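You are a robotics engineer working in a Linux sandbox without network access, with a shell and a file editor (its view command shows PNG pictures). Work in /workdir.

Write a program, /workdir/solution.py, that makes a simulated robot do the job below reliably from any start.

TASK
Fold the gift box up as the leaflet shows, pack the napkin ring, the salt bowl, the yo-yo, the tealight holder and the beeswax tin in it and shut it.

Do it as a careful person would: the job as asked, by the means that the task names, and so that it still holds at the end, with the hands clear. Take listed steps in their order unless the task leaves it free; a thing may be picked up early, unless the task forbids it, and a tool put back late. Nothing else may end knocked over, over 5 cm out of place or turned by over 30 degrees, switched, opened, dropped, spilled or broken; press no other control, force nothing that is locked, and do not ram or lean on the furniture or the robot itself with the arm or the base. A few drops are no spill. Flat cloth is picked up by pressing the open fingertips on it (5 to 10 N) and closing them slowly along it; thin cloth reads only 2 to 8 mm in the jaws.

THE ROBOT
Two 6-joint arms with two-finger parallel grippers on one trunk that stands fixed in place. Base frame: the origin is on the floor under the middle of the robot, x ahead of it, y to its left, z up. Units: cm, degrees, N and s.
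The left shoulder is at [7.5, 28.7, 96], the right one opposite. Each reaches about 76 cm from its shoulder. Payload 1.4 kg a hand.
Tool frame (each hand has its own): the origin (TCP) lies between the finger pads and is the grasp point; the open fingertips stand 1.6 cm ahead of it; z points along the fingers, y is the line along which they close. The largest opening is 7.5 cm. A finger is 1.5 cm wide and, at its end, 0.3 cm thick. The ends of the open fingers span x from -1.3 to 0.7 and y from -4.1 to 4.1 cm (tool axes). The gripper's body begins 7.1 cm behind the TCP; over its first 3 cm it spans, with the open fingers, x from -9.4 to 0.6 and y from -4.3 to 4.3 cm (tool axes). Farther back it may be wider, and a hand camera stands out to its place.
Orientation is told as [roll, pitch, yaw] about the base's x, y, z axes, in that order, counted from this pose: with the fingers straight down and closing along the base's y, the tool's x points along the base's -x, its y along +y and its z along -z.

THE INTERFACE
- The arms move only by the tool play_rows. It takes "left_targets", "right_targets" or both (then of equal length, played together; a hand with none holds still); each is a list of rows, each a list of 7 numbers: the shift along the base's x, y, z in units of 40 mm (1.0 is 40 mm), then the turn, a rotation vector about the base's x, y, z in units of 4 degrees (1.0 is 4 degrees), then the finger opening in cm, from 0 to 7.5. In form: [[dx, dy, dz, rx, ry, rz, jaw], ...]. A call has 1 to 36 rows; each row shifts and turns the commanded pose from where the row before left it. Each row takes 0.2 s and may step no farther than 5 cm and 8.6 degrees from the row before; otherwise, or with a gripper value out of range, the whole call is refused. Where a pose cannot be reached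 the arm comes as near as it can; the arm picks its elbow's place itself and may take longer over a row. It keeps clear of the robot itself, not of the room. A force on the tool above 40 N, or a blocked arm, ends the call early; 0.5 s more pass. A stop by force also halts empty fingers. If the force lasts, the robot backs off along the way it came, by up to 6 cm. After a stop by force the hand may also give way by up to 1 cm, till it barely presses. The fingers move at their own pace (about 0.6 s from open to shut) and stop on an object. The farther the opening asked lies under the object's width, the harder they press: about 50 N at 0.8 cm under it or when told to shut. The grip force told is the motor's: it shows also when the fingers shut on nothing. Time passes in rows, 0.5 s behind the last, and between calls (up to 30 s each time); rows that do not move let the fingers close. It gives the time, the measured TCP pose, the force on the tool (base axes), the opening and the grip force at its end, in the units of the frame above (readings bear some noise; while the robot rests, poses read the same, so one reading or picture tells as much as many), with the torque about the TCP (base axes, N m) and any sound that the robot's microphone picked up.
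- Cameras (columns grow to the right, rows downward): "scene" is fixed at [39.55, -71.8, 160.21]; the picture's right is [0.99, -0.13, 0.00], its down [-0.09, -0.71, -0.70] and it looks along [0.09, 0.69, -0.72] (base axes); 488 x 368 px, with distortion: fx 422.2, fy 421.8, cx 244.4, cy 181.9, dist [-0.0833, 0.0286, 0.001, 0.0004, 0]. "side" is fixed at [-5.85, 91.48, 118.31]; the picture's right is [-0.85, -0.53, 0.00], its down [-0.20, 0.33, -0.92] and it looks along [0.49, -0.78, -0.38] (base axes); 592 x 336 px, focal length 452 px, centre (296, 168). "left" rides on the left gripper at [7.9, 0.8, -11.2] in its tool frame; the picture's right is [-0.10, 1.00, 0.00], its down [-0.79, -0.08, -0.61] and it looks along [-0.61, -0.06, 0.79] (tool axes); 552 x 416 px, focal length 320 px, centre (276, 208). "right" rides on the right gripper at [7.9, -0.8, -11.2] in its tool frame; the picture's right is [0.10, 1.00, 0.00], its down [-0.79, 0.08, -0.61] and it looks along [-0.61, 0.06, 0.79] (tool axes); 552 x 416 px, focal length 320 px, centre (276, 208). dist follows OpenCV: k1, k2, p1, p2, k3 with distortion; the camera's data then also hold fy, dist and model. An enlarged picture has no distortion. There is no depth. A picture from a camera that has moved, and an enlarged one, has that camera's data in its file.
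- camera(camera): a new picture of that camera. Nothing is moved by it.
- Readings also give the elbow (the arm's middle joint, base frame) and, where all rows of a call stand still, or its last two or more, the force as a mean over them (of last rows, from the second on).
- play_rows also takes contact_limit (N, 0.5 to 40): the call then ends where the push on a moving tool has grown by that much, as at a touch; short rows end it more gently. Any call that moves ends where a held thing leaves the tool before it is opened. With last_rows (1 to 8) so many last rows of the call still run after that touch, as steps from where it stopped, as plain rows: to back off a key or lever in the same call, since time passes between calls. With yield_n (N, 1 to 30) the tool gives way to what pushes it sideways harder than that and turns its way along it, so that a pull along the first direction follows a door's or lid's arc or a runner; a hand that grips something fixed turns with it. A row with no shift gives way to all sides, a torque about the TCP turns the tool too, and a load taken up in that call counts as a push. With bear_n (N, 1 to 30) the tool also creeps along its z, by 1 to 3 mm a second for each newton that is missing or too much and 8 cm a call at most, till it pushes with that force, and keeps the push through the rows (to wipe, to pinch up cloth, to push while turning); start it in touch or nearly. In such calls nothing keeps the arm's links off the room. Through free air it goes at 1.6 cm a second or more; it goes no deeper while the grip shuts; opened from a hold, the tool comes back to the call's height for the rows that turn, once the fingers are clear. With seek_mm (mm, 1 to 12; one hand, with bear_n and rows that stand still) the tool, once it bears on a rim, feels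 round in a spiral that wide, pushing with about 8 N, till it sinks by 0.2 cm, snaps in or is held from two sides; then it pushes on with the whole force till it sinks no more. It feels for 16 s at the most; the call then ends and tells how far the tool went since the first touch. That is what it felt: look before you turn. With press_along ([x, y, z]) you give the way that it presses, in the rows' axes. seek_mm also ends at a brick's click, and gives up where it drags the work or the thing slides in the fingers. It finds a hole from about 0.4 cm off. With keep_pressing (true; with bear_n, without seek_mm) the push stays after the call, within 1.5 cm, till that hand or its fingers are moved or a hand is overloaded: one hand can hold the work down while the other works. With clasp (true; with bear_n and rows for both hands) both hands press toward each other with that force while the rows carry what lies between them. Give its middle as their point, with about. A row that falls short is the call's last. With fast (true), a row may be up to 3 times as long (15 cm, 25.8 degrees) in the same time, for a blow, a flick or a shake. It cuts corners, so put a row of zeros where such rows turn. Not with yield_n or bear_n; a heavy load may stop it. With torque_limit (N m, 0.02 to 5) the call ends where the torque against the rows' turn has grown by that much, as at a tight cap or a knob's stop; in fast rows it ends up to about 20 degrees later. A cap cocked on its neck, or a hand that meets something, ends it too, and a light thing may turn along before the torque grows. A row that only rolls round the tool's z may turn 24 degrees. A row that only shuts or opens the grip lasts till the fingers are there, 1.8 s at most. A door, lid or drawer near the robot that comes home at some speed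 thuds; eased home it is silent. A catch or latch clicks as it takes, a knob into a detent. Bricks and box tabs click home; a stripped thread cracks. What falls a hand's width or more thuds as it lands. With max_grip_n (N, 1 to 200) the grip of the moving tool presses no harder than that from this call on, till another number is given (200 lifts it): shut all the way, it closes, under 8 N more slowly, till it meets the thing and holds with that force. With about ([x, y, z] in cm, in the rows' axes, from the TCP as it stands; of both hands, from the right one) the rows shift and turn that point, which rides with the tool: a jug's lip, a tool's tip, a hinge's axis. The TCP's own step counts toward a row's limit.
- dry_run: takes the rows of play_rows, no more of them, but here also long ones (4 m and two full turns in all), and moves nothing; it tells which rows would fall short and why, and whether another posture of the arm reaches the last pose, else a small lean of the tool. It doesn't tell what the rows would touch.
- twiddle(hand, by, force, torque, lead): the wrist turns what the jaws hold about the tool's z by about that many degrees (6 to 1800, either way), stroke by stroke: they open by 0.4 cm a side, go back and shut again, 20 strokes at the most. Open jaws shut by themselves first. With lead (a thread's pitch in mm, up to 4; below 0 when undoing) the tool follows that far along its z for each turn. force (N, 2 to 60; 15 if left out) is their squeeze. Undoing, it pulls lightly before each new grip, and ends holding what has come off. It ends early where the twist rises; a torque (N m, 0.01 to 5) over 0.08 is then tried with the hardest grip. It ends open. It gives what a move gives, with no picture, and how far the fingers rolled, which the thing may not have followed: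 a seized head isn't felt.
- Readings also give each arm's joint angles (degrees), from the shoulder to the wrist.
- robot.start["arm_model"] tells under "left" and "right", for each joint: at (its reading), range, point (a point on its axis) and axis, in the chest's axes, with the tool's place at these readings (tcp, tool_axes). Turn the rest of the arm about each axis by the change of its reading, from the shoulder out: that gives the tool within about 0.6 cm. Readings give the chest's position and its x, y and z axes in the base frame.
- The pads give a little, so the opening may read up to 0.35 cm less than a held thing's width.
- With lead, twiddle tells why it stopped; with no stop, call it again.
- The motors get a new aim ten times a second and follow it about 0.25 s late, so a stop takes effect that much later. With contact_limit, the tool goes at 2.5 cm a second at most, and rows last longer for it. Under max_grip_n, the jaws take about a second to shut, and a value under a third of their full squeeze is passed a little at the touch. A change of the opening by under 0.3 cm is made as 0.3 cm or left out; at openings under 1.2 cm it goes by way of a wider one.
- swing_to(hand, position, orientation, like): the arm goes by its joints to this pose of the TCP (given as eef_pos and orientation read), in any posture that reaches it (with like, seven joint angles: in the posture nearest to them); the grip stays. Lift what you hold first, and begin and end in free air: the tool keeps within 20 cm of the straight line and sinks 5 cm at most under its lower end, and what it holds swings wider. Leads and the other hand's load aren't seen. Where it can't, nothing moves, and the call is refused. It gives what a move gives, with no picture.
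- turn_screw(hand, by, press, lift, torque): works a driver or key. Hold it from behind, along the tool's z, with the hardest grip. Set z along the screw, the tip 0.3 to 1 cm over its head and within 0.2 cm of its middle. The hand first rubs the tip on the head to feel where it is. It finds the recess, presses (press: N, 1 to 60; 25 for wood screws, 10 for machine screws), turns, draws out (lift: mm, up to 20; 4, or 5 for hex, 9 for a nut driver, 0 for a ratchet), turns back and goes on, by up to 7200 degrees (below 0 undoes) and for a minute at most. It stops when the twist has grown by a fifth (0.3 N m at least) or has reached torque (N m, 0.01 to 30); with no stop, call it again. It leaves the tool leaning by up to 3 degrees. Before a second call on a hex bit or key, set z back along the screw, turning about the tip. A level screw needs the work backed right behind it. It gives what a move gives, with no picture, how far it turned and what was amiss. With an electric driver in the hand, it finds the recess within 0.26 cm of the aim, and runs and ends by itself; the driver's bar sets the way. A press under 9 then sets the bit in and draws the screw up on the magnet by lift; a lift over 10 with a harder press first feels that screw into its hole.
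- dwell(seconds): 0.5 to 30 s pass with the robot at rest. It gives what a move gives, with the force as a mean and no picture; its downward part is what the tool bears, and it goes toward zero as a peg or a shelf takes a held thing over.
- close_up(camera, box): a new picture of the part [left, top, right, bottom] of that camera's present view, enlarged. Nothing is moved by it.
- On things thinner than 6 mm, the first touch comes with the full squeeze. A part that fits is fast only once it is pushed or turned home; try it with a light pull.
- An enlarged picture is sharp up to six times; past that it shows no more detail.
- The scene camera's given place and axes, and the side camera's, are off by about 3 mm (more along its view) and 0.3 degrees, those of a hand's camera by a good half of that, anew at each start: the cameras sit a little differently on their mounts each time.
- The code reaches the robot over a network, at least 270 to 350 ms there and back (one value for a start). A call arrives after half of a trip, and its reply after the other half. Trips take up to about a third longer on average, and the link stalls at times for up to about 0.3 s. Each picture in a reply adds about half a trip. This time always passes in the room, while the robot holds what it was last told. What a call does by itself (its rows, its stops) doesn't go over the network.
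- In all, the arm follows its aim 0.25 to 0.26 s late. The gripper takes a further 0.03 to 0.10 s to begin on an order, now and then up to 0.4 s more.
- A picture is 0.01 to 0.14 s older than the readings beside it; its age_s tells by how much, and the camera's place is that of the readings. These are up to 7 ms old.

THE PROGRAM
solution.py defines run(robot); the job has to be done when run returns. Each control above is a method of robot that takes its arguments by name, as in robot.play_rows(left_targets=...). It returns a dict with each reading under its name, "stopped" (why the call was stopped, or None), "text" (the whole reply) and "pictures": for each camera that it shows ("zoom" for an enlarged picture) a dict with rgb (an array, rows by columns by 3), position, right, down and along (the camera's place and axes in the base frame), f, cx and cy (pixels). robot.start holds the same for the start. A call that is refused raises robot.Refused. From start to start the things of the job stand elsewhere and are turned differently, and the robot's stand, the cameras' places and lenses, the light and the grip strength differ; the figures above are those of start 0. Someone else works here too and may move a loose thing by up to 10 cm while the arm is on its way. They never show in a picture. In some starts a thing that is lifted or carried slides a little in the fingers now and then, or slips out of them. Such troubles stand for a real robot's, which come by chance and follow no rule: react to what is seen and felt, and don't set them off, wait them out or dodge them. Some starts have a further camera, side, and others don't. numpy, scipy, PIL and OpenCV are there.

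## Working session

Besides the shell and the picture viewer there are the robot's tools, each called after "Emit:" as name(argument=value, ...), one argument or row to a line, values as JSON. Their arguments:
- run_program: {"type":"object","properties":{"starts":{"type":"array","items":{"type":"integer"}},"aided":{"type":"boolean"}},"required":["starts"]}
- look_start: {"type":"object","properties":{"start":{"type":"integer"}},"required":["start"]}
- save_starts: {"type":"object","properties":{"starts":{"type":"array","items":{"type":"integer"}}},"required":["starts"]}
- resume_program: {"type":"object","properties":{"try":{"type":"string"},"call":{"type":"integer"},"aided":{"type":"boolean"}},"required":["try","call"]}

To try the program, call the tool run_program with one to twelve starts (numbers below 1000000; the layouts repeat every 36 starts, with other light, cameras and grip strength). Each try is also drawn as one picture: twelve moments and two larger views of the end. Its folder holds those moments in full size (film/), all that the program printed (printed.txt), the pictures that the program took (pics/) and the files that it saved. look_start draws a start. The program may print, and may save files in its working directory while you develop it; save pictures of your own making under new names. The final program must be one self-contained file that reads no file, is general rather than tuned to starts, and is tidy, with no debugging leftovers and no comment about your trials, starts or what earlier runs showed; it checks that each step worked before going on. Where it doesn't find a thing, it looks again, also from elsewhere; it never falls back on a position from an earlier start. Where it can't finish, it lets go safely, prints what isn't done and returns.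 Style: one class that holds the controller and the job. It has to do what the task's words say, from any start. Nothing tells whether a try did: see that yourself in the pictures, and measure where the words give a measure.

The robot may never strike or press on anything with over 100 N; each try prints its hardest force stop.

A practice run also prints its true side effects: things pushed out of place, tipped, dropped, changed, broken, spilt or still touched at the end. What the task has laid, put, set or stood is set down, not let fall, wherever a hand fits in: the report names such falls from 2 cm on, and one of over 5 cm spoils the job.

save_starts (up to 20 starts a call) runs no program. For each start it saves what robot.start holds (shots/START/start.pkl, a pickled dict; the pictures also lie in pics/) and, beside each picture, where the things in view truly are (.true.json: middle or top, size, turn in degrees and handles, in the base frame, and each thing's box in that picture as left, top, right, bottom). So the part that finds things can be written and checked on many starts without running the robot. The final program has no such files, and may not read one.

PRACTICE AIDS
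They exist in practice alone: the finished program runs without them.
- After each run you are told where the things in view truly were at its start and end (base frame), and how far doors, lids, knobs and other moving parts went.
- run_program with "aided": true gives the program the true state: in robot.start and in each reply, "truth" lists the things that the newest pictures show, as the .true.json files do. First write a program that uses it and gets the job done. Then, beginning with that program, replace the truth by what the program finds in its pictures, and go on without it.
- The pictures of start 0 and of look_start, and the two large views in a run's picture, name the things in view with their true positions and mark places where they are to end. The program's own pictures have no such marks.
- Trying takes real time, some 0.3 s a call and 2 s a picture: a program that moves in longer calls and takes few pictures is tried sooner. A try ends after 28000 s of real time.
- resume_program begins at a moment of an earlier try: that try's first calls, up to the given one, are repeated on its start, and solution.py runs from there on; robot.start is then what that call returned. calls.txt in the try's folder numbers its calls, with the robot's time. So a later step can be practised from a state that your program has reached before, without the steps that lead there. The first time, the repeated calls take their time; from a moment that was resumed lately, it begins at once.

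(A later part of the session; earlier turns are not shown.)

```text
truly, at the start (base frame, cm): gift box middle [40.9, 20.4, 74.1], turned 1.0 degrees; napkin ring middle [36.0, -4.0, 75.2], turned 77.0 degrees; gift box inside top [40.9, 20.6, 74.3], turned 1.0 degrees; salt bowl middle [43.2, -13.2, 75.2], turned 26.0 degrees; yo-yo middle [60.9, -7.5, 75.2], turned -26.0 degrees; tealight holder middle [33.1, -15.0, 75.2], turned 92.0 degrees; beeswax tin middle [46.0, -25.2, 75.0], turned -65.0 degrees; gift box left side middle [29.2, 20.2, 74.1], turned to 0.0 degrees (shut 90.0, open 0.0); gift box left front ear middle [29.5, 7.9, 74.1], turned to -0.0 degrees (shut 90.0, open 0.0); gift box front wall middle [41.1, 8.3, 74.1], turned to -0.0 degrees (shut 90.0, open 0.0); gift box wall top middle [41.1, 5.5, 74.1], turned to -0.0 degrees (shut 90.0, open 0.0); gift box inner wall middle [41.2, 2.7, 74.1], turned to 0.0 degrees (shut 90.0, open 0.0); gift box left back ear middle [29.0, 32.2, 74.1], turned to 0.0 degrees (shut 90.0, open 0.0); gift box back wall middle [40.6, 32.5, 74.1], turned to -0.0 degrees (shut 90.0, open 0.0); gift box right side middle [52.5, 20.6, 74.1], turned to 0.0 degrees (shut 90.0, open 0.0); gift box right front ear middle [52.7, 8.4, 74.1], turned to -0.0 degrees (shut 90.0, open 0.0)
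truly, at the end (base frame, cm): gift box middle [40.6, -0.4, 74.1], turned 13.0 degrees; napkin ring middle [40.5, -0.4, 75.5], turned 75.0 degrees; gift box inside top [40.5, -0.3, 74.3], turned 13.0 degrees; salt bowl middle [37.2, -5.6, 75.5], turned 43.0 degrees; yo-yo middle [44.0, 4.8, 75.5], turned -12.0 degrees; tealight holder middle [35.1, 2.6, 75.5], turned 14.0 degrees; beeswax tin middle [45.9, -3.6, 75.3], turned -36.0 degrees; gift box left front ear middle [36.7, -11.0, 76.6], turned to 89.6 degrees (shut 90.0, open 0.0); gift box wall top middle [42.8, -9.5, 79.1], turned to 85.6 degrees (shut 90.0, open 0.0); gift box lid flap middle [42.6, -8.7, 77.2], turned to 87.4 degrees (shut 90.0, open 0.0); gift box front wall middle [42.8, -9.9, 76.6], turned to 89.4 degrees (shut 90.0, open 0.0); gift box inner wall middle [42.7, -9.2, 76.7], turned to 93.5 degrees (shut 90.0, open 0.0); gift box left lid wing middle [32.2, -2.1, 77.2], turned to 96.2 degrees (shut 90.0, open 0.0); gift box left side middle [31.7, -2.6, 76.6], turned to 89.9 degrees (shut 90.0, open 0.0); gift box lid middle [40.4, 0.2, 79.1], turned to 92.1 degrees (shut 90.0, open 0.0); gift box right front ear middle [48.8, -8.1, 76.6], turned to 89.6 degrees (shut 90.0, open 0.0)
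truly, parts that move: gift box left side turns from 90 (shut) to 0 (open) degrees: 0 at the start, 0 to 141.2 on the way, 89.9 at the end; gift box left front ear turns from 90 (shut) to 0 (open) degrees: -0 at the start, -14 to 147.2 on the way, 89.6 at the end; gift box front wall turns from 90 (shut) to 0 (open) degrees: -0 at the start, -0 to 90.6 on the way, 89.4 at the end; gift box wall top turns from 90 (shut) to 0 (open) degrees: -0 at the start, -0 to 98.2 on the way, 85.6 at the end; gift box inner wall turns from 90 (shut) to 0 (open) degrees: 0 at the start, 0 to 110.4 on the way, 93.5 at the end; gift box left back ear turns from 90 (shut) to 0 (open) degrees: 0 at the start, -13.9 to 155.9 on the way, 89.4 at the end; gift box back wall turns from 90 (shut) to 0 (open) degrees: -0 at the start, -0.2 to 91.4 on the way, 87.4 at the end; gift box right side turns from 90 (shut) to 0 (open) degrees: 0 at the start, 0 to 137.6 on the way, 89.6 at the end
The box is folded, packed and shut.

start 7034: the program ran to its end; ended at 2041 s after 656 calls; force stops 1, the hardest at 40 N; side effects: none; picture: runs/136_start7034/film.png
truly, at the start (base frame, cm): gift box middle [49.2, 23.3, 74.1], turned 1.0 degrees; napkin ring middle [50.1, -3.0, 75.2], turned -119.0 degrees; gift box inside top [49.2, 23.5, 74.3], turned 1.0 degrees; salt bowl middle [36.8, -17.5, 75.2], turned 1.0 degrees; yo-yo middle [45.2, -26.8, 75.2], turned -29.0 degrees; tealight holder middle [44.4, -15.5, 75.2], turned -15.0 degrees; beeswax tin middle [37.5, -4.6, 75.0], turned 163.0 degrees; gift box left front ear middle [37.8, 10.8, 74.1], turned to -0.0 degrees (shut 90.0, open 0.0); gift box left side middle [37.5, 23.1, 74.1], turned to 0.0 degrees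 (shut 90.0, open 0.0); gift box front wall middle [49.4, 11.2, 74.1], turned to -0.0 degrees (shut 90.0, open 0.0); gift box wall top middle [49.4, 8.4, 74.1], turned to -0.0 degrees (shut 90.0, open 0.0); gift box inner wall middle [49.5, 5.6, 74.1], turned to 0.0 degrees (shut 90.0, open 0.0); gift box left back ear middle [37.3, 35.1, 74.1], turned to 0.0 degrees (shut 90.0, open 0.0); gift box back wall middle [48.9, 35.4, 74.1], turned to -0.0 degrees (shut 90.0, open 0.0); gift box right front ear middle [61.0, 11.3, 74.1], turned to -0.0 degrees (shut 90.0, open 0.0); gift box right side middle [60.8, 23.5, 74.1], turned to 0.0 degrees (shut 90.0, open 0.0)
truly, at the end (base frame, cm): gift box middle [40.6, 0.6, 74.1], turned 15.0 degrees; napkin ring middle [40.3, 1.0, 75.5], turned -107.0 degrees; gift box inside top [40.6, 0.7, 74.3], turned 15.0 degrees; salt bowl middle [37.6, -4.5, 75.5], turned 16.0 degrees; yo-yo middle [43.8, 6.0, 75.5], turned 15.0 degrees; tealight holder middle [34.8, 4.0, 75.5], turned 14.0 degrees; beeswax tin middle [46.2, -2.3, 75.3], turned 131.0 degrees; gift box left lid wing middle [32.3, -1.2, 77.2], turned to 96.4 degrees (shut 90.0, open 0.0); gift box left front ear middle [37.0, -10.0, 76.5], turned to 89.6 degrees (shut 90.0, open 0.0); gift box left side middle [31.8, -1.7, 76.6], turned to 91.1 degrees (shut 90.0, open 0.0); gift box wall top middle [43.0, -8.5, 79.1], turned to 86.8 degrees (shut 90.0, open 0.0); gift box lid flap middle [42.8, -7.7, 77.1], turned to 87.4 degrees (shut 90.0, open 0.0); gift box lid middle [40.5, 1.3, 79.1], turned to 92.2 degrees (shut 90.0, open 0.0); gift box inner wall middle [42.9, -8.1, 76.7], turned to 92.4 degrees (shut 90.0, open 0.0); gift box front wall middle [43.1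, -8.8, 76.6], turned to 89.4 degrees (shut 90.0, open 0.0); gift box left back ear middle [32.1, 8.0, 76.5], turned to 89.5 degrees (shut 90.0, open 0.0)
truly, parts that move: gift box left front ear turns from 90 (shut) to 0 (open) degrees: -0 at the start, -11.7 to 153.8 on the way, 89.6 at the end; gift box left side turns from 90 (shut) to 0 (open) degrees: 0 at the start, 0 to 140.2 on the way, 91.1 at the end; gift box front wall turns from 90 (shut) to 0 (open) degrees: -0 at the start, -0 to 90.8 on the way, 89.4 at the end; gift box wall top turns from 90 (shut) to 0 (open) degrees: -0 at the start, -0 to 98 on the way, 86.8 at the end; gift box inner wall turns from 90 (shut) to 0 (open) degrees: 0 at the start, 0 to 110.3 on the way, 92.4 at the end; gift box left back ear turns from 90 (shut) to 0 (open) degrees: 0 at the start, -11.7 to 151.3 on the way, 89.5 at the end; gift box back wall turns from 90 (shut) to 0 (open) degrees: -0 at the start, -0.3 to 90.4 on the way, 87.4 at the end; gift box right front ear turns from 90 (shut) to 0 (open) degrees: -0 at the start, -6.1 to 153.8 on the way, 89.6 at the end
Trouble in making room: the right hand can't reach
The box is folded, packed and shut.

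start 7037: the program ran to its end; ended at 1905 s after 603 calls; force stops 0; side effects: none; picture: runs/136_start7037/film.png
truly, at the start (base frame, cm): gift box middle [38.2, 12.9, 74.1], turned 17.0 degrees; napkin ring middle [34.9, -27.8, 75.2], turned -95.0 degrees; gift box inside top [38.1, 13.1, 74.3], turned 17.0 degrees; salt bowl middle [56.3, -10.2, 75.2], turned 151.0 degrees; yo-yo middle [53.8, -18.5, 75.2], turned 13.0 degrees; tealight holder middle [29.4, -11.0, 75.2], turned 62.0 degrees; beeswax tin middle [25.2, -25.9, 75.0], turned -4.0 degrees; gift box left side middle [27.1, 9.5, 74.1], turned to 0.0 degrees (shut 90.0, open 0.0); gift box left front ear middle [30.7, -2.2, 74.1], turned to -0.0 degrees (shut 90.0, open 0.0); gift box left back ear middle [23.5, 21.0, 74.1], turned to 0.0 degrees (shut 90.0, open 0.0); gift box front wall middle [41.7, 1.3, 74.1], turned to -0.0 degrees (shut 90.0, open 0.0); gift box wall top middle [42.6, -1.3, 74.1], turned to -0.0 degrees (shut 90.0, open 0.0); gift box back wall middle [34.6, 24.5, 74.1], turned to -0.0 degrees (shut 90.0, open 0.0); gift box inner wall middle [43.4, -4.0, 74.1], turned to 0.0 degrees (shut 90.0, open 0.0); gift box right side middle [49.3, 16.3, 74.1], turned to 0.0 degrees (shut 90.0, open 0.0); gift box left lid wing middle [20.9, 32.8, 74.1], turned to 0.0 degrees (shut 90.0, open 0.0)
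truly, at the end (base frame, cm): gift box middle [41.0, 0.2, 74.1], turned 13.0 degrees; napkin ring middle [41.0, 0.4, 75.5], turned -69.0 degrees; gift box inside top [40.9, 0.4, 74.3], turned 13.0 degrees; salt bowl middle [37.8, -5.0, 75.5], turned 164.0 degrees; yo-yo middle [44.4, 5.8, 75.5], turned 41.0 degrees; tealight holder middle [35.4, 3.5, 75.5], turned 13.0 degrees; gift box left front ear middle [37.0, -10.3, 76.6], turned to 89.6 degrees (shut 90.0, open 0.0); gift box left lid wing middle [32.7, -1.4, 77.2], turned to 97.2 degrees (shut 90.0, open 0.0); gift box left side middle [32.1, -1.9, 76.6], turned to 90.1 degrees (shut 90.0, open 0.0); gift box wall top middle [43.1, -8.9, 79.1], turned to 85.7 degrees (shut 90.0, open 0.0); gift box lid flap middle [42.9, -8.1, 77.2], turned to 87.5 degrees (shut 90.0, open 0.0); gift box front wall middle [43.2, -9.2, 76.6], turned to 89.4 degrees (shut 90.0, open 0.0); gift box inner wall middle [43.0, -8.5, 76.7], turned to 93.4 degrees (shut 90.0, open 0.0); gift box lid middle [40.8, 0.9, 79.1], turned to 92.1 degrees (shut 90.0, open 0.0); gift box right front ear middle [49.2, -7.5, 76.6], turned to 89.6 degrees (shut 90.0, open 0.0); gift box left back ear middle [32.6, 7.9, 76.6], turned to 89.4 degrees (shut 90.0, open 0.0)
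truly, parts that move: gift box left side turns from 90 (shut) to 0 (open) degrees: 0 at the start, 0 to 141 on the way, 90.1 at the end; gift box left front ear turns from 90 (shut) to 0 (open) degrees: -0 at the start, -13.5 to 146.9 on the way, 89.6 at the end; gift box left back ear turns from 90 (shut) to 0 (open) degrees: 0 at the start, -13.4 to 152.1 on the way, 89.4 at the end; gift box front wall turns from 90 (shut) to 0 (open) degrees: -0 at the start, -0 to 90.6 on the way, 89.4 at the end; gift box wall top turns from 90 (shut) to 0 (open) degrees: -0 at the start, -0 to 98.3 on the way, 85.7 at the end; gift box back wall turns from 90 (shut) to 0 (open) degrees: -0 at the start, -0.1 to 91.2 on the way, 87.5 at the end; gift box inner wall turns from 90 (shut) to 0 (open) degrees: 0 at the start, 0 to 110.2 on the way, 93.4 at the end; gift box right side turns from 90 (shut) to 0 (open) degrees: 0 at the start, 0 to 137.1 on the way, 89.6 at the end
The box is folded, packed and shut.

start 7040: the program ran to its end; ended at 2220 s after 707 calls; force stops 2, the hardest at 40 N; side effects: none; picture: runs/136_start7040/film.png
truly, at the start (base frame, cm): gift box middle [48.9, 21.6, 74.1], turned 3.0 degrees; napkin ring middle [58.6, -1.6, 75.2], turned -162.0 degrees; gift box inside top [48.9, 21.8, 74.3], turned 3.0 degrees; salt bowl middle [55.1, -11.8, 75.2], turned -118.0 degrees; yo-yo middle [57.6, -23.5, 75.2], turned -62.0 degrees; tealight holder middle [70.1, 2.1, 75.2], turned -5.0 degrees; beeswax tin middle [43.3, -10.3, 75.0], turned -127.0 degrees; gift box left side middle [37.3, 21.0, 74.1], turned to 0.0 degrees (shut 90.0, open 0.0); gift box left front ear middle [38.0, 8.7, 74.1], turned to -0.0 degrees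 (shut 90.0, open 0.0); gift box left back ear middle [36.7, 33.0, 74.1], turned to 0.0 degrees (shut 90.0, open 0.0); gift box front wall middle [49.6, 9.5, 74.1], turned to -0.0 degrees (shut 90.0, open 0.0); gift box wall top middle [49.8, 6.7, 74.1], turned to -0.0 degrees (shut 90.0, open 0.0); gift box inner wall middle [49.9, 4.0, 74.1], turned to 0.0 degrees (shut 90.0, open 0.0); gift box back wall middle [48.3, 33.7, 74.1], turned to -0.0 degrees (shut 90.0, open 0.0); gift box right side middle [60.5, 22.2, 74.1], turned to 0.0 degrees (shut 90.0, open 0.0); gift box right front ear middle [61.2, 10.0, 74.1], turned to -0.0 degrees (shut 90.0, open 0.0)
truly, at the end (base frame, cm): gift box middle [41.3, -0.7, 74.1], turned 13.0 degrees; napkin ring middle [41.1, -0.4, 75.5], turned -145.0 degrees; gift box inside top [41.2, -0.5, 74.3], turned 13.0 degrees; salt bowl middle [37.8, -5.6, 75.5], turned -118.0 degrees; yo-yo middle [44.6, 4.7, 75.5], turned -33.0 degrees; tealight holder middle [35.5, 2.7, 75.5], turned 13.0 degrees; beeswax tin middle [46.6, -3.7, 75.3], turned -128.0 degrees; gift box wall top middle [43.4, -9.8, 79.1], turned to 87.2 degrees (shut 90.0, open 0.0); gift box left front ear middle [37.3, -11.2, 76.6], turned to 89.6 degrees (shut 90.0, open 0.0); gift box left lid wing middle [32.9, -2.2, 77.1], turned to 96.7 degrees (shut 90.0, open 0.0); gift box left side middle [32.3, -2.7, 76.6], turned to 90.0 degrees (shut 90.0, open 0.0); gift box lid middle [41.1, 0.0, 79.0], turned to 92.8 degrees (shut 90.0, open 0.0); gift box lid flap middle [43.2, -9.0, 77.0], turned to 86.9 degrees (shut 90.0, open 0.0); gift box inner wall middle [43.3, -9.4, 76.7], turned to 91.9 degrees (shut 90.0, open 0.0); gift box front wall middle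 [43.4, -10.1, 76.6], turned to 89.4 degrees (shut 90.0, open 0.0); gift box right front ear middle [49.4, -8.4, 76.6], turned to 89.6 degrees (shut 90.0, open 0.0)
truly, parts that move: gift box left side turns from 90 (shut) to 0 (open) degrees: 0 at the start, 0 to 139.4 on the way, 90 at the end; gift box left front ear turns from 90 (shut) to 0 (open) degrees: -0 at the start, -10.2 to 151.4 on the way, 89.6 at the end; gift box left back ear turns from 90 (shut) to 0 (open) degrees: 0 at the start, -10.2 to 150 on the way, 89.4 at the end; gift box front wall turns from 90 (shut) to 0 (open) degrees: -0 at the start, -0 to 90.7 on the way, 89.4 at the end; gift box wall top turns from 90 (shut) to 0 (open) degrees: -0 at the start, -0 to 98.2 on the way, 87.2 at the end; gift box inner wall turns from 90 (shut) to 0 (open) degrees: 0 at the start, 0 to 110.2 on the way, 91.9 at the end; gift box back wall turns from 90 (shut) to 0 (open) degrees: -0 at the start, -0.2 to 91.3 on the way, 87.5 at the end; gift box right side turns from 90 (shut) to 0 (open) degrees: 0 at the start, 0 to 137.9 on the way, 89.6 at the end
The box is folded, packed and shut.

start 7043: the program ran to its end; ended at 2297 s after 744 calls; force stops 0; side effects: none; picture: runs/136_start7043/film.png
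truly, at the start (base frame, cm): gift box middle [32.1, 37.3, 74.1], turned -7.0 degrees; napkin ring middle [34.0, -6.8, 75.2], turned -122.0 degrees; gift box inside top [32.1, 37.5, 74.3], turned -7.0 degrees; salt bowl middle [43.1, -1.2, 75.2], turned 135.0 degrees; yo-yo middle [24.1, 12.4, 75.2], turned -175.0 degrees; tealight holder middle [33.0, 2.8, 75.2], turned -119.0 degrees; beeswax tin middle [23.9, -0.7, 75.0], turned -87.0 degrees; gift box left side middle [20.6, 38.8, 74.1], turned to 0.0 degrees (shut 90.0, open 0.0); gift box front wall middle [30.6, 25.3, 74.1], turned to -0.0 degrees (shut 90.0, open 0.0); gift box left front ear middle [19.1, 26.6, 74.1], turned to -0.0 degrees (shut 90.0, open 0.0); gift box wall top middle [30.3, 22.5, 74.1], turned to -0.0 degrees (shut 90.0, open 0.0); gift box inner wall middle [29.9, 19.8, 74.1], turned to 0.0 degrees (shut 90.0, open 0.0); gift box right side middle [43.6, 35.9, 74.1], turned to 0.0 degrees (shut 90.0, open 0.0); gift box back wall middle [33.6, 49.4, 74.1], turned to -0.0 degrees (shut 90.0, open 0.0); gift box left back ear middle [22.1, 50.7, 74.1], turned to 0.0 degrees (shut 90.0, open 0.0); gift box right front ear middle [42.1, 23.7, 74.1], turned to -0.0 degrees (shut 90.0, open 0.0)
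truly, at the end (base frame, cm): gift box middle [41.5, -0.2, 74.1], turned 14.0 degrees; napkin ring middle [41.2, 0.1, 75.5], turned -92.0 degrees; gift box inside top [41.4, -0.1, 74.3], turned 14.0 degrees; salt bowl middle [38.0, -5.1, 75.5], turned 131.0 degrees; yo-yo middle [44.7, 5.3, 75.5], turned 154.0 degrees; tealight holder middle [35.8, 3.1, 75.5], turned -166.0 degrees; beeswax tin middle [46.8, -3.0, 75.3], turned -46.0 degrees; gift box wall top middle [43.7, -9.3, 79.1], turned to 86.3 degrees (shut 90.0, open 0.0); gift box left front ear middle [37.7, -10.8, 76.6], turned to 89.6 degrees (shut 90.0, open 0.0); gift box lid flap middle [43.5, -8.5, 77.2], turned to 87.5 degrees (shut 90.0, open 0.0); gift box front wall middle [43.8, -9.6, 76.6], turned to 89.4 degrees (shut 90.0, open 0.0); gift box inner wall middle [43.6, -9.0, 76.7], turned to 92.9 degrees (shut 90.0, open 0.0); gift box left lid wing middle [33.2, -1.9, 77.2], turned to 98.2 degrees (shut 90.0, open 0.0); gift box lid middle [41.3, 0.4, 79.1], turned to 92.1 degrees (shut 90.0, open 0.0); gift box left side middle [32.6, -2.4, 76.6], turned to 90.5 degrees (shut 90.0, open 0.0); gift box right front ear middle [49.8, -7.8, 76.6], turned to 89.6 degrees (shut 90.0, open 0.0)
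truly, parts that move: gift box left side turns from 90 (shut) to 0 (open) degrees: 0 at the start, 0 to 140.9 on the way, 90.5 at the end; gift box front wall turns from 90 (shut) to 0 (open) degrees: -0 at the start, -0 to 90.7 on the way, 89.4 at the end; gift box left front ear turns from 90 (shut) to 0 (open) degrees: -0 at the start, -13.3 to 153.9 on the way, 89.6 at the end; gift box wall top turns from 90 (shut) to 0 (open) degrees: -0 at the start, -0 to 98.4 on the way, 86.3 at the end; gift box inner wall turns from 90 (shut) to 0 (open) degrees: 0 at the start, 0 to 110.5 on the way, 92.9 at the end; gift box right side turns from 90 (shut) to 0 (open) degrees: 0 at the start, 0 to 139.2 on the way, 89.6 at the end; gift box back wall turns from 90 (shut) to 0 (open) degrees: -0 at the start, -0.3 to 90.9 on the way, 87.5 at the end; gift box left back ear turns from 90 (shut) to 0 (open) degrees: 0 at the start, -13.3 to 150.5 on the way, 89.5 at the end
The box is folded, packed and shut.

start 7046: the program ran to its end; ended at 4756 s after 1414 calls; force stops 2, the hardest at 40 N; side effects: none; picture: runs/136_start7046/film.png
truly, at the start (base frame, cm): gift box middle [40.3, 23.9, 74.1], turned 26.0 degrees; napkin ring middle [33.9, -14.8, 75.2], turned -87.0 degrees; gift box inside top [40.2, 24.0, 74.3], turned 26.0 degrees; salt bowl middle [39.8, -4.6, 75.2], turned -28.0 degrees; yo-yo middle [51.1, -4.0, 75.2], turned 11.0 degrees; tealight holder middle [44.4, -16.7, 75.2], turned -54.0 degrees; beeswax tin middle [28.0, -1.8, 75.0], turned -75.0 degrees; gift box left side middle [29.9, 18.7, 74.1], turned to 0.0 degrees (shut 90.0, open 0.0); gift box left front ear middle [35.4, 7.7, 74.1], turned to -0.0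 degrees (shut 90.0, open 0.0); gift box front wall middle [45.7, 13.0, 74.1], turned to -0.0 degrees (shut 90.0, open 0.0); gift box wall top middle [46.9, 10.5, 74.1], turned to -0.0 degrees (shut 90.0, open 0.0); gift box inner wall middle [48.2, 8.1, 74.1], turned to 0.0 degrees (shut 90.0, open 0.0); gift box left back ear middle [24.5, 29.5, 74.1], turned to 0.0 degrees (shut 90.0, open 0.0); wax brush middle [41.0, -71.0, 77.7], turned -90.0 degrees; gift box back wall middle [34.9, 34.7, 74.1], turned to -0.0 degrees (shut 90.0, open 0.0); cork block middle [34.5, -71.0, 75.8], turned -90.0 degrees
truly, at the end (base frame, cm): gift box middle [40.2, -0.1, 74.1], turned 16.0 degrees; napkin ring middle [40.0, 0.0, 75.5], turned -71.0 degrees; gift box inside top [40.2, 0.1, 74.3], turned 16.0 degrees; salt bowl middle [37.3, -5.0, 75.5], turned -49.0 degrees; yo-yo middle [43.1, 5.2, 75.5], turned 27.0 degrees; tealight holder middle [34.5, 3.0, 75.5], turned -74.0 degrees; beeswax tin middle [45.4, -2.7, 75.3], turned -89.0 degrees; gift box left lid wing middle [32.0, -1.9, 77.1], turned to 99.5 degrees (shut 90.0, open 0.0); gift box left side middle [31.4, -2.5, 76.6], turned to 90.4 degrees (shut 90.0, open 0.0); gift box wall top middle [42.7, -9.1, 79.1], turned to 85.6 degrees (shut 90.0, open 0.0); gift box lid middle [40.0, 0.6, 79.0], turned to 92.7 degrees (shut 90.0, open 0.0); gift box left front ear middle [36.7, -10.7, 76.6], turned to 89.6 degrees (shut 90.0, open 0.0); gift box lid flap middle [42.5, -8.3, 77.0], turned to 87.0 degrees (shut 90.0, open 0.0); gift box inner wall middle [42.6, -8.7, 76.7], turned to 93.5 degrees (shut 90.0, open 0.0); gift box front wall middle [42.8, -9.4, 76.6], turned to 89.4 degrees (shut 90.0, open 0.0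); gift box left back ear middle [31.5, 7.2, 76.6], turned to 89.5 degrees (shut 90.0, open 0.0)
truly, parts that move: gift box left side turns from 90 (shut) to 0 (open) degrees: 0 at the start, 0 to 139.5 on the way, 90.4 at the end; gift box left front ear turns from 90 (shut) to 0 (open) degrees: -0 at the start, -10.4 to 151.9 on the way, 89.6 at the end; gift box front wall turns from 90 (shut) to 0 (open) degrees: -0 at the start, -0 to 90.7 on the way, 89.4 at the end; gift box wall top turns from 90 (shut) to 0 (open) degrees: -0 at the start, -0.1 to 98.1 on the way, 85.6 at the end; gift box inner wall turns from 90 (shut) to 0 (open) degrees: 0 at the start, 0 to 110.1 on the way, 93.5 at the end; gift box left back ear turns from 90 (shut) to 0 (open) degrees: 0 at the start, -10.4 to 152.3 on the way, 89.5 at the end; gift box back wall turns from 90 (shut) to 0 (open) degrees: -0 at the start, -0.2 to 91.3 on the way, 87.5 at the end; gift box right side turns from 90 (shut) to 0 (open) degrees: 0 at the start, -0.1 to 137.9 on the way, 89.5 at the end
Trouble in raising the sides: the sides don't stay up
Trouble in raising the sides: the sides don't stay up
The box is folded, packed and shut.

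start 7049: the program ran to its end; ended at 2105 s after 662 calls; force stops 0; side effects: none; picture: runs/136_start7049/film.png
truly, at the start (base frame, cm): gift box middle [50.9, 17.3, 74.1], turned 7.0 degrees; napkin ring middle [67.7, -9.9, 75.2], turned 141.0 degrees; gift box inside top [50.9, 17.5, 74.3], turned 7.0 degrees; salt bowl middle [43.6, -7.2, 75.2], turned 149.0 degrees; yo-yo middle [61.2, -22.1, 75.2], turned -106.0 degrees; tealight holder middle [42.3, -21.9, 75.2], turned -86.0 degrees; beeswax tin middle [52.7, -18.5, 75.0], turned 66.0 degrees; gift box left front ear middle [40.8, 3.9, 74.1], turned to -0.0 degrees (shut 90.0, open 0.0); gift box left side middle [39.3, 16.0, 74.1], turned to 0.0 degrees (shut 90.0, open 0.0); gift box front wall middle [52.3, 5.3, 74.1], turned to -0.0 degrees (shut 90.0, open 0.0); gift box wall top middle [52.6, 2.5, 74.1], turned to -0.0 degrees (shut 90.0, open 0.0); gift box left back ear middle [38.0, 28.0, 74.1], turned to 0.0 degrees (shut 90.0, open 0.0); gift box inner wall middle [52.9, -0.2, 74.1], turned to 0.0 degrees (shut 90.0, open 0.0); gift box back wall middle [49.5, 29.4, 74.1], turned to -0.0 degrees (shut 90.0, open 0.0); gift box right front ear middle [63.8, 6.5, 74.1], turned to -0.0 degrees (shut 90.0, open 0.0); gift box right side middle [62.4, 18.7, 74.1], turned to 0.0 degrees (shut 90.0, open 0.0)
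truly, at the end (base frame, cm): gift box middle [41.4, -0.2, 74.1], turned 14.0 degrees; napkin ring middle [41.5, -0.2, 75.5], turned 155.0 degrees; gift box inside top [41.4, -0.1, 74.3], turned 14.0 degrees; salt bowl middle [38.4, -5.3, 75.5], turned 150.0 degrees; yo-yo middle [44.8, 5.2, 75.5], turned -77.0 degrees; tealight holder middle [35.9, 3.0, 75.5], turned -76.0 degrees; beeswax tin middle [46.5, -3.4, 75.3], turned 80.0 degrees; gift box left lid wing middle [33.1, -1.9, 77.3], turned to 95.7 degrees (shut 90.0, open 0.0); gift box left side middle [32.6, -2.4, 76.6], turned to 91.3 degrees (shut 90.0, open 0.0); gift box lid middle [41.3, 0.5, 79.2], turned to 91.9 degrees (shut 90.0, open 0.0); gift box left back ear middle [33.0, 7.3, 76.5], turned to 89.5 degrees (shut 90.0, open 0.0); gift box left front ear middle [37.7, -10.8, 76.5], turned to 89.6 degrees (shut 90.0, open 0.0); gift box wall top middle [43.7, -9.3, 79.1], turned to 86.2 degrees (shut 90.0, open 0.0); gift box lid flap middle [43.5, -8.5, 77.3], turned to 87.7 degrees (shut 90.0, open 0.0); gift box inner wall middle [43.6, -8.9, 76.7], turned to 93.0 degrees (shut 90.0, open 0.0); gift box front wall middle [43.7, -9.6, 76.6], turned to 89.4 degrees (shut 90.0, open 0.0)
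truly, parts that move: gift box left front ear turns from 90 (shut) to 0 (open) degrees: -0 at the start, -11.7 to 148.7 on the way, 89.6 at the end; gift box left side turns from 90 (shut) to 0 (open) degrees: 0 at the start, 0 to 140.2 on the way, 91.3 at the end; gift box front wall turns from 90 (shut) to 0 (open) degrees: -0 at the start, -0 to 90.6 on the way, 89.4 at the end; gift box wall top turns from 90 (shut) to 0 (open) degrees: -0 at the start, -0 to 98.3 on the way, 86.2 at the end; gift box left back ear turns from 90 (shut) to 0 (open) degrees: 0 at the start, -11.7 to 153.4 on the way, 89.5 at the end; gift box inner wall turns from 90 (shut) to 0 (open) degrees: 0 at the start, 0 to 109.7 on the way, 93 at the end; gift box back wall turns from 90 (shut) to 0 (open) degrees: -0 at the start, -0.1 to 91.4 on the way, 87.4 at the end; gift box right front ear turns from 90 (shut) to 0 (open) degrees: -0 at the start, -8.4 to 158.4 on the way, 89.6 at the end
The box is folded, packed and shut.

start 7052: the program ran to its end; ended at 2125 s after 672 calls; force stops 0; side effects: none; picture: runs/136_start7052/film.png
truly, at the start (base frame, cm): gift box middle [41.8, 30.3, 74.1], turned -7.0 degrees; napkin ring middle [30.6, 5.7, 75.2], turned -128.0 degrees; gift box inside top [41.8, 30.5, 74.3], turned -7.0 degrees; salt bowl middle [40.0, 3.8, 75.2], turned -66.0 degrees; yo-yo middle [39.8, -13.3, 75.2], turned -88.0 degrees; tealight holder middle [41.8, -4.0, 75.2], turned 180.0 degrees; beeswax tin middle [50.4, -14.0, 75.0], turned -43.0 degrees; gift box left front ear middle [28.8, 19.6, 74.1], turned to -0.0 degrees (shut 90.0, open 0.0); gift box front wall middle [40.3, 18.3, 74.1], turned to -0.0 degrees (shut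 90.0, open 0.0); gift box wall top middle [39.9, 15.5, 74.1], turned to -0.0 degrees (shut 90.0, open 0.0); gift box inner wall middle [39.6, 12.8, 74.1], turned to 0.0 degrees (shut 90.0, open 0.0); gift box left side middle [30.3, 31.8, 74.1], turned to 0.0 degrees (shut 90.0, open 0.0); gift box right front ear middle [51.8, 16.7, 74.1], turned to -0.0 degrees (shut 90.0, open 0.0); gift box right side middle [53.3, 28.8, 74.1], turned to 0.0 degrees (shut 90.0, open 0.0); gift box left back ear middle [31.8, 43.7, 74.1], turned to 0.0 degrees (shut 90.0, open 0.0); gift box back wall middle [43.3, 42.3, 74.1], turned to -0.0 degrees (shut 90.0, open 0.0)
truly, at the end (base frame, cm): gift box middle [40.7, 0.7, 74.1], turned 13.0 degrees; napkin ring middle [41.2, 0.8, 75.5], turned -160.0 degrees; salt bowl middle [37.6, -4.5, 75.5], turned -73.0 degrees; yo-yo middle [44.6, 6.4, 75.5], turned -74.0 degrees; tealight holder middle [35.2, 4.0, 75.5], turned -167.0 degrees; beeswax tin middle [45.8, -2.1, 75.3], turned -30.0 degrees; gift box left front ear middle [36.8, -9.8, 76.5], turned to 89.6 degrees (shut 90.0, open 0.0); gift box wall top middle [42.8, -8.4, 79.1], turned to 86.1 degrees (shut 90.0, open 0.0); gift box lid flap middle [42.6, -7.6, 77.1], turned to 87.3 degrees (shut 90.0, open 0.0); gift box front wall middle [42.9, -8.8, 76.6], turned to 89.4 degrees (shut 90.0, open 0.0); gift box left side middle [31.9, -1.3, 76.6], turned to 91.1 degrees (shut 90.0, open 0.0); gift box inner wall middle [42.7, -8.1, 76.7], turned to 93.1 degrees (shut 90.0, open 0.0); gift box left lid wing middle [32.5, -0.8, 77.2], turned to 99.7 degrees (shut 90.0, open 0.0); gift box lid middle [40.6, 1.4, 79.1], turned to 92.3 degrees (shut 90.0, open 0.0); gift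 box right front ear middle [48.9, -7.0, 76.6], turned to 89.6 degrees (shut 90.0, open 0.0); gift box left back ear middle [32.5, 8.4, 76.5], turned to 89.5 degrees (shut 90.0, open 0.0)
truly, parts that move: gift box left front ear turns from 90 (shut) to 0 (open) degrees: -0 at the start, -11.2 to 151.5 on the way, 89.6 at the end; gift box front wall turns from 90 (shut) to 0 (open) degrees: -0 at the start, -0 to 90.6 on the way, 89.4 at the end; gift box wall top turns from 90 (shut) to 0 (open) degrees: -0 at the start, -0 to 98.3 on the way, 86.1 at the end; gift box inner wall turns from 90 (shut) to 0 (open) degrees: 0 at the start, 0 to 110.3 on the way, 93.1 at the end; gift box left side turns from 90 (shut) to 0 (open) degrees: 0 at the start, 0 to 139.9 on the way, 91.1 at the end; gift box right front ear turns from 90 (shut) to 0 (open) degrees: -0 at the start, -5.3 to 154.7 on the way, 89.6 at the end; gift box right side turns from 90 (shut) to 0 (open) degrees: 0 at the start, 0 to 137.1 on the way, 89.6 at the end; gift box left back ear turns from 90 (shut) to 0 (open) degrees: 0 at the start, -11.1 to 152.2 on the way, 89.5 at the end
The box is folded, packed and shut.

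start 7055: the program ran to its end; ended at 2564 s after 868 calls; force stops 0; side effects: gift holder was dropped, not set down; tealight holder was let fall 8 cm into its place; picture: runs/136_start7055/film.png
truly, at the start (base frame, cm): gift box middle [48.8, 17.7, 74.1], turned -8.0 degrees; napkin ring middle [57.2, -14.3, 75.2], turned 142.0 degrees; gift box inside top [48.8, 17.8, 74.3], turned -8.0 degrees; salt bowl middle [46.1, -35.7, 75.2], turned 146.0 degrees; yo-yo middle [48.2, -17.6, 75.2], turned -100.0 degrees; tealight holder middle [51.5, -27.1, 75.2], turned -179.0 degrees; beeswax tin middle [66.3, -29.6, 75.0], turned 6.0 degrees; gift box left front ear middle [35.7, 7.1, 74.1], turned to -0.0 degrees (shut 90.0, open 0.0); gift box left side middle [37.3, 19.2, 74.1], turned to 0.0 degrees (shut 90.0, open 0.0); gift box wall top middle [46.8, 2.9, 74.1], turned to -0.0 degrees (shut 90.0, open 0.0); gift box front wall middle [47.2, 5.7, 74.1], turned to -0.0 degrees (shut 90.0, open 0.0); gift box inner wall middle [46.4, 0.2, 74.1], turned to 0.0 degrees (shut 90.0, open 0.0); gift box left back ear middle [39.0, 31.2, 74.1], turned to 0.0 degrees (shut 90.0, open 0.0); gift box right front ear middle [58.7, 4.0, 74.1], turned to -0.0 degrees (shut 90.0, open 0.0); wax pot middle [42.0, -91.0, 76.0], turned -90.0 degrees; gift box back wall middle [50.5, 29.7, 74.1], turned to -0.0 degrees (shut 90.0, open 0.0)
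truly, at the end (base frame, cm): gift box middle [45.7, 0.1, 74.1], turned 15.0 degrees; napkin ring middle [45.1, 0.2, 75.5], turned 155.0 degrees; gift box inside top [45.6, 0.3, 74.3], turned 15.0 degrees; salt bowl middle [39.6, 3.4, 75.5], turned -171.0 degrees; yo-yo middle [42.4, -5.2, 75.5], turned -85.0 degrees; tealight holder middle [52.1, -3.4, 75.5], turned -168.0 degrees; beeswax tin middle [48.6, 5.4, 75.3], turned 52.0 degrees; gift box left front ear middle [42.0, -10.5, 76.6], turned to 89.6 degrees (shut 90.0, open 0.0); gift box wall top middle [48.0, -8.9, 79.1], turned to 86.6 degrees (shut 90.0, open 0.0); gift box left lid wing middle [37.4, -1.7, 77.3], turned to 97.5 degrees (shut 90.0, open 0.0); gift box left side middle [36.9, -2.2, 76.6], turned to 90.6 degrees (shut 90.0, open 0.0); gift box lid flap middle [47.8, -8.1, 77.3], turned to 87.7 degrees (shut 90.0, open 0.0); gift box lid middle [45.5, 0.8, 79.2], turned to 91.9 degrees (shut 90.0, open 0.0); gift box inner wall middle [47.9, -8.6, 76.7], turned to 92.6 degrees (shut 90.0, open 0.0); gift box front wall middle [48.1, -9.3, 76.6], turned to 89.4 degrees (shut 90.0, open 0.0); gift box left back ear middle [37.2, 7.6, 76.6], turned to 89.6 degrees (shut 90.0, open 0.0)
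truly, parts that move: gift box left front ear turns from 90 (shut) to 0 (open) degrees: -0 at the start, -12.7 to 149.2 on the way, 89.6 at the end; gift box left side turns from 90 (shut) to 0 (open) degrees: 0 at the start, 0 to 140.6 on the way, 90.6 at the end; gift box wall top turns from 90 (shut) to 0 (open) degrees: -0 at the start, -0 to 98.2 on the way, 86.6 at the end; gift box front wall turns from 90 (shut) to 0 (open) degrees: -0 at the start, -0 to 90.7 on the way, 89.4 at the end; gift box inner wall turns from 90 (shut) to 0 (open) degrees: 0 at the start, 0 to 110.2 on the way, 92.6 at the end; gift box left back ear turns from 90 (shut) to 0 (open) degrees: 0 at the start, -12.7 to 155.7 on the way, 89.6 at the end; gift box right front ear turns from 90 (shut) to 0 (open) degrees: -0 at the start, -7.4 to 155.7 on the way, 89.6 at the end; gift box back wall turns from 90 (shut) to 0 (open) degrees: -0 at the start, -0.2 to 91.3 on the way, 87.4 at the end
Trouble in creasing the right side: the right side sinks back
The box is folded, packed and shut.
```

View /workdir/runs/136_start7055/film.png

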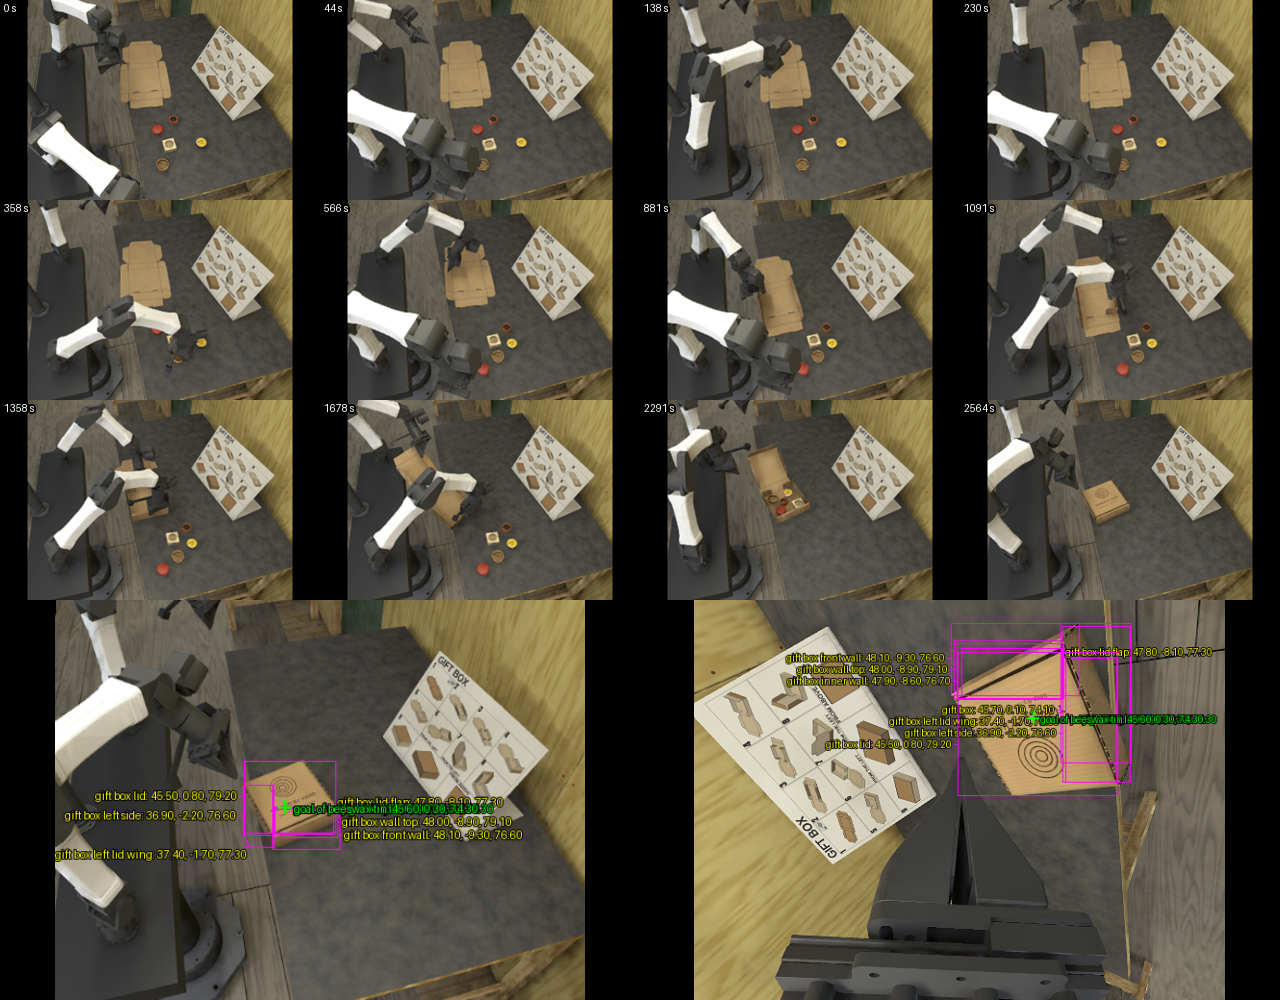

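```bash
cd /workdir; ls runs/136_start7055 runs/136_start7055/pics | tail -50 | tr '\n' ' '; echo; wc -l runs/136_start7055/calls.txt; tail -3 runs/136_start7055/calls.txt | cut -c1-400; grep -n -i "left the tool\|leaves\|slip\|thud\|stopped" runs/136_start7055/calls.txt | cut -c1-300
```

```text
845_right.json 845_right.png 848_right.json 848_right.png 853_left.json 853_left.png 856_left.json 856_left.png 859_left.json 859_left.png 862_left.json 862_left.png 865_left.json 865_left.png 868_left.json 868_left.png 871_left.json 871_left.png 874_left.json 874_left.png 879_right.json 879_right.png 882_right.json 882_right.png 886_right.json 886_right.png 889_right.json 889_right.png 892_right.json 892_right.png 895_right.json 895_right.png 898_right.json 898_right.png 901_right.json 901_right.png 904_right.json 904_right.png 907_right.json 907_right.png 911_right.json 911_right.png 915_right.json 915_right.png 919_right.json 919_right.png 929_right.json 929_right.png 939_right.json 939_right.png 
868 runs/136_start7055/calls.txt
866 2561.3 s play_rows
867 2563.3 s dwell
868 2563.7 s camera
```

```bash
cd /workdir && sed -n '560,868p' runs/136_start7055/calls.txt | awk '{printf "%s:%d%s ", $1,$2,substr($4,1,2)}'; echo; ls runs/136_start7055/pics/*.png | sed 's/.*\///' | tail -75 | tr '\n' ' '; cat mont.py | head -30
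```

```text
560:1817pl 561:1819pl 562:1821dw 563:1821ca 564:1823pl 565:1827pl 566:1832pl 567:1835pl 568:1838pl 569:1841pl 570:1847pl 571:1849dw 572:1849ca 573:1851pl 574:1856pl 575:1858dw 576:1858ca 577:1860pl 578:1861pl 579:1863pl 580:1865dw 581:1865ca 582:1867pl 583:1870pl 584:1876pl 585:1880pl 586:1886pl 587:1889pl 588:1892pl 589:1895pl 590:1901pl 591:1903dw 592:1904ca 593:1907pl 594:1909dw 595:1909ca 596:1912pl 597:1914dw 598:1914ca 599:1916pl 600:1919pl 601:1921dw 602:1922ca 603:1924pl 604:1930pl 605:1932dw 606:1932ca 607:1933pl 608:1935pl 609:1937pl 610:1939dw 611:1939ca 612:1941pl 613:1944pl 614:1950pl 615:1954pl 616:1960pl 617:1963pl 618:1966pl 619:1969pl 620:1976pl 621:1978dw 622:1978ca 623:1981pl 624:1983dw 625:1983ca 626:1988pl 627:1990dw 628:1990ca 629:1992pl 630:1995pl 631:1997dw 632:1998ca 633:2000pl 634:2005pl 635:2007dw 636:2007ca 637:2009pl 638:2010pl 639:2012pl 640:2014dw 641:2014ca 642:2016pl 643:2017pl 644:2019pl 645:2021dw 646:2021ca 647:2025pl 648:2028pl 649:2030dw 650:2031ca 651:2032pl 652:2036pl 653:2038dw 654:2038ca 655:2041pl 656:2043dw 657:2043ca 658:2045pl 659:2048pl 660:2050dw 661:2051ca 662:2053pl 663:2057pl 664:2059dw 665:2059ca 666:2061pl 667:2062pl 668:2064pl 669:2066dw 670:2066ca 671:2068pl 672:2071pl 673:2078pl 674:2082pl 675:2085pl 676:2088pl 677:2092pl 678:2094dw 679:2094ca 680:2097pl 681:2103pl 682:2105dw 683:2105ca 684:2106pl 685:2108pl 686:2110pl 687:2112dw 688:2112ca 689:2114pl 690:2117pl 691:2123pl 692:2127pl 693:2130pl 694:2133pl 695:2137pl 696:2139dw 697:2139ca 698:2142pl 699:2150pl 700:2152dw 701:2152ca 702:2154pl 703:2155pl 704:2157pl 705:2159dw 706:2159ca 707:2161pl 708:2165pl 709:2172pl 710:2175pl 711:2178pl 712:2181pl 713:2184pl 714:2186dw 715:2186ca 716:2189pl 717:2192pl 718:2195dw 719:2195ca 720:2196pl 721:2198pl 722:2199pl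 723:2201dw 724:2202ca 725:2204pl 726:2206pl 727:2212pl 728:2213pl 729:2214pl 730:2217pl 731:2220pl 732:2223pl 733:2225dw 734:2225ca 735:2228pl 736:2233pl 737:2235dw 738:2235ca 739:2239pl 740:2242pl 741:2244dw 742:2244ca 743:2245pl 744:2250pl 745:2252dw 746:2252ca 747:2255pl 748:2257dw 749:2258ca 750:2260pl 751:2263dw 752:2263ca 753:2267pl 754:2269dw 755:2270ca 756:2273pl 757:2275dw 758:2276ca 759:2279pl 760:2281dw 761:2282ca 762:2284pl 763:2286dw 764:2287ca 765:2289pl 766:2291dw 767:2291ca 768:2298pl 769:2300dw 770:2300ca 771:2306pl 772:2308dw 773:2309ca 774:2311pl 775:2313dw 776:2314ca 777:2317pl 778:2319dw 779:2320ca 780:2327pl 781:2329pl 782:2333pl 783:2335dw 784:2336ca 785:2338pl 786:2340dw 787:2341ca 788:2348pl 789:2350dw 790:2350ca 791:2355pl 792:2357dw 793:2357ca 794:2362pl 795:2364dw 796:2365ca 797:2370pl 798:2372dw 799:2373ca 800:2378pl 801:2380dw 802:2381ca 803:2384pl 804:2386dw 805:2386ca 806:2392pl 807:2394pl 808:2400pl 809:2402dw 810:2402ca 811:2407pl 812:2409dw 813:2409ca 814:2414pl 815:2416dw 816:2416ca 817:2420pl 818:2422dw 819:2422ca 820:2428pl 821:2430dw 822:2430ca 823:2437pl 824:2439dw 825:2439ca 826:2443pl 827:2445dw 828:2445ca 829:2449pl 830:2451dw 831:2451ca 832:2454pl 833:2456dw 834:2456ca 835:2460pl 836:2462dw 837:2463ca 838:2465pl 839:2471pl 840:2473dw 841:2473ca 842:2475pl 843:2477pl 844:2480dw 845:2480ca 846:2481pl 847:2484pl 848:2486dw 849:2486ca 850:2495pl 851:2498pl 852:2499pl 853:2503pl 854:2511pl 855:2516pl 856:2519pl 857:2524pl 858:2526dw 859:2526ca 860:2532pl 861:2539pl 862:2542pl 863:2548pl 864:2552pl 865:2557pl 866:2561pl 867:2563dw 868:2563ca 
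589_left.png 595_left.png 604_left.png 618_right.png 622_right.png 627_right.png 636_right.png 640_right.png 646_right.png 657_right.png 660_right.png 663_right.png 667_right.png 671_right.png 676_right.png 688_right.png 691_right.png 694_right.png 698_right.png 702_right.png 707_right.png 712_right.png 716_right.png 720_right.png 723_right.png 727_right.png 731_right.png 737_right.png 746_right.png 750_right.png 755_right.png 764_right.png 768_right.png 773_right.png 783_right.png 787_right.png 792_right.png 802_right.png 806_right.png 810_right.png 814_right.png 817_right.png 820_right.png 823_right.png 826_right.png 829_right.png 832_right.png 836_right.png 839_right.png 842_right.png 845_right.png 848_right.png 853_left.png 856_left.png 859_left.png 862_left.png 865_left.png 868_left.png 871_left.png 874_left.png 879_right.png 882_right.png 886_right.png 889_right.png 892_right.png 895_right.png 898_right.png 901_right.png 904_right.png 907_right.png 911_right.png 915_right.png 919_right.png 929_right.png 939_right.png import cv2, numpy as np, sys
import json,os
def rd(f):
    i=cv2.imread(f); j=f[:-4]+'.json'
    if os.path.exists(j) and json.load(open(j))['down'][2]>0: i=i[::-1,::-1].copy()
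    return i
def mont(files,out,cols=3,w=None):
    ims=[rd(f) if isinstance(f,str) else f for f in files]
    if w: ims=[cv2.resize(i,(w,int(i.shape[0]*w/i.shape[1])),interpolation=cv2.INTER_AREA) for i in ims]
    H=max(i.shape[0] for i in ims);W=max(i.shape[1] for i in ims)
    rows=(len(ims)+cols-1)//cols
    g=np.zeros((rows*H,cols*W,3),np.uint8)
    for k,i in enumerate(ims):
        i=i.copy()
        if isinstance(files[k],str): cv2.putText(i,files[k].split('/')[-1][:-4],(3,14),0,0.5,(0,255,255),1)
        g[k//cols*H:k//cols*H+i.shape[0],k%cols*W:k%cols*W+i.shape[1]]=i
    cv2.imwrite(out,g)
if __name__=='__main__':
    mont(sys.argv[3:],'pics/m.png',int(sys.argv[1]),int(sys.argv[2]) or None)
```

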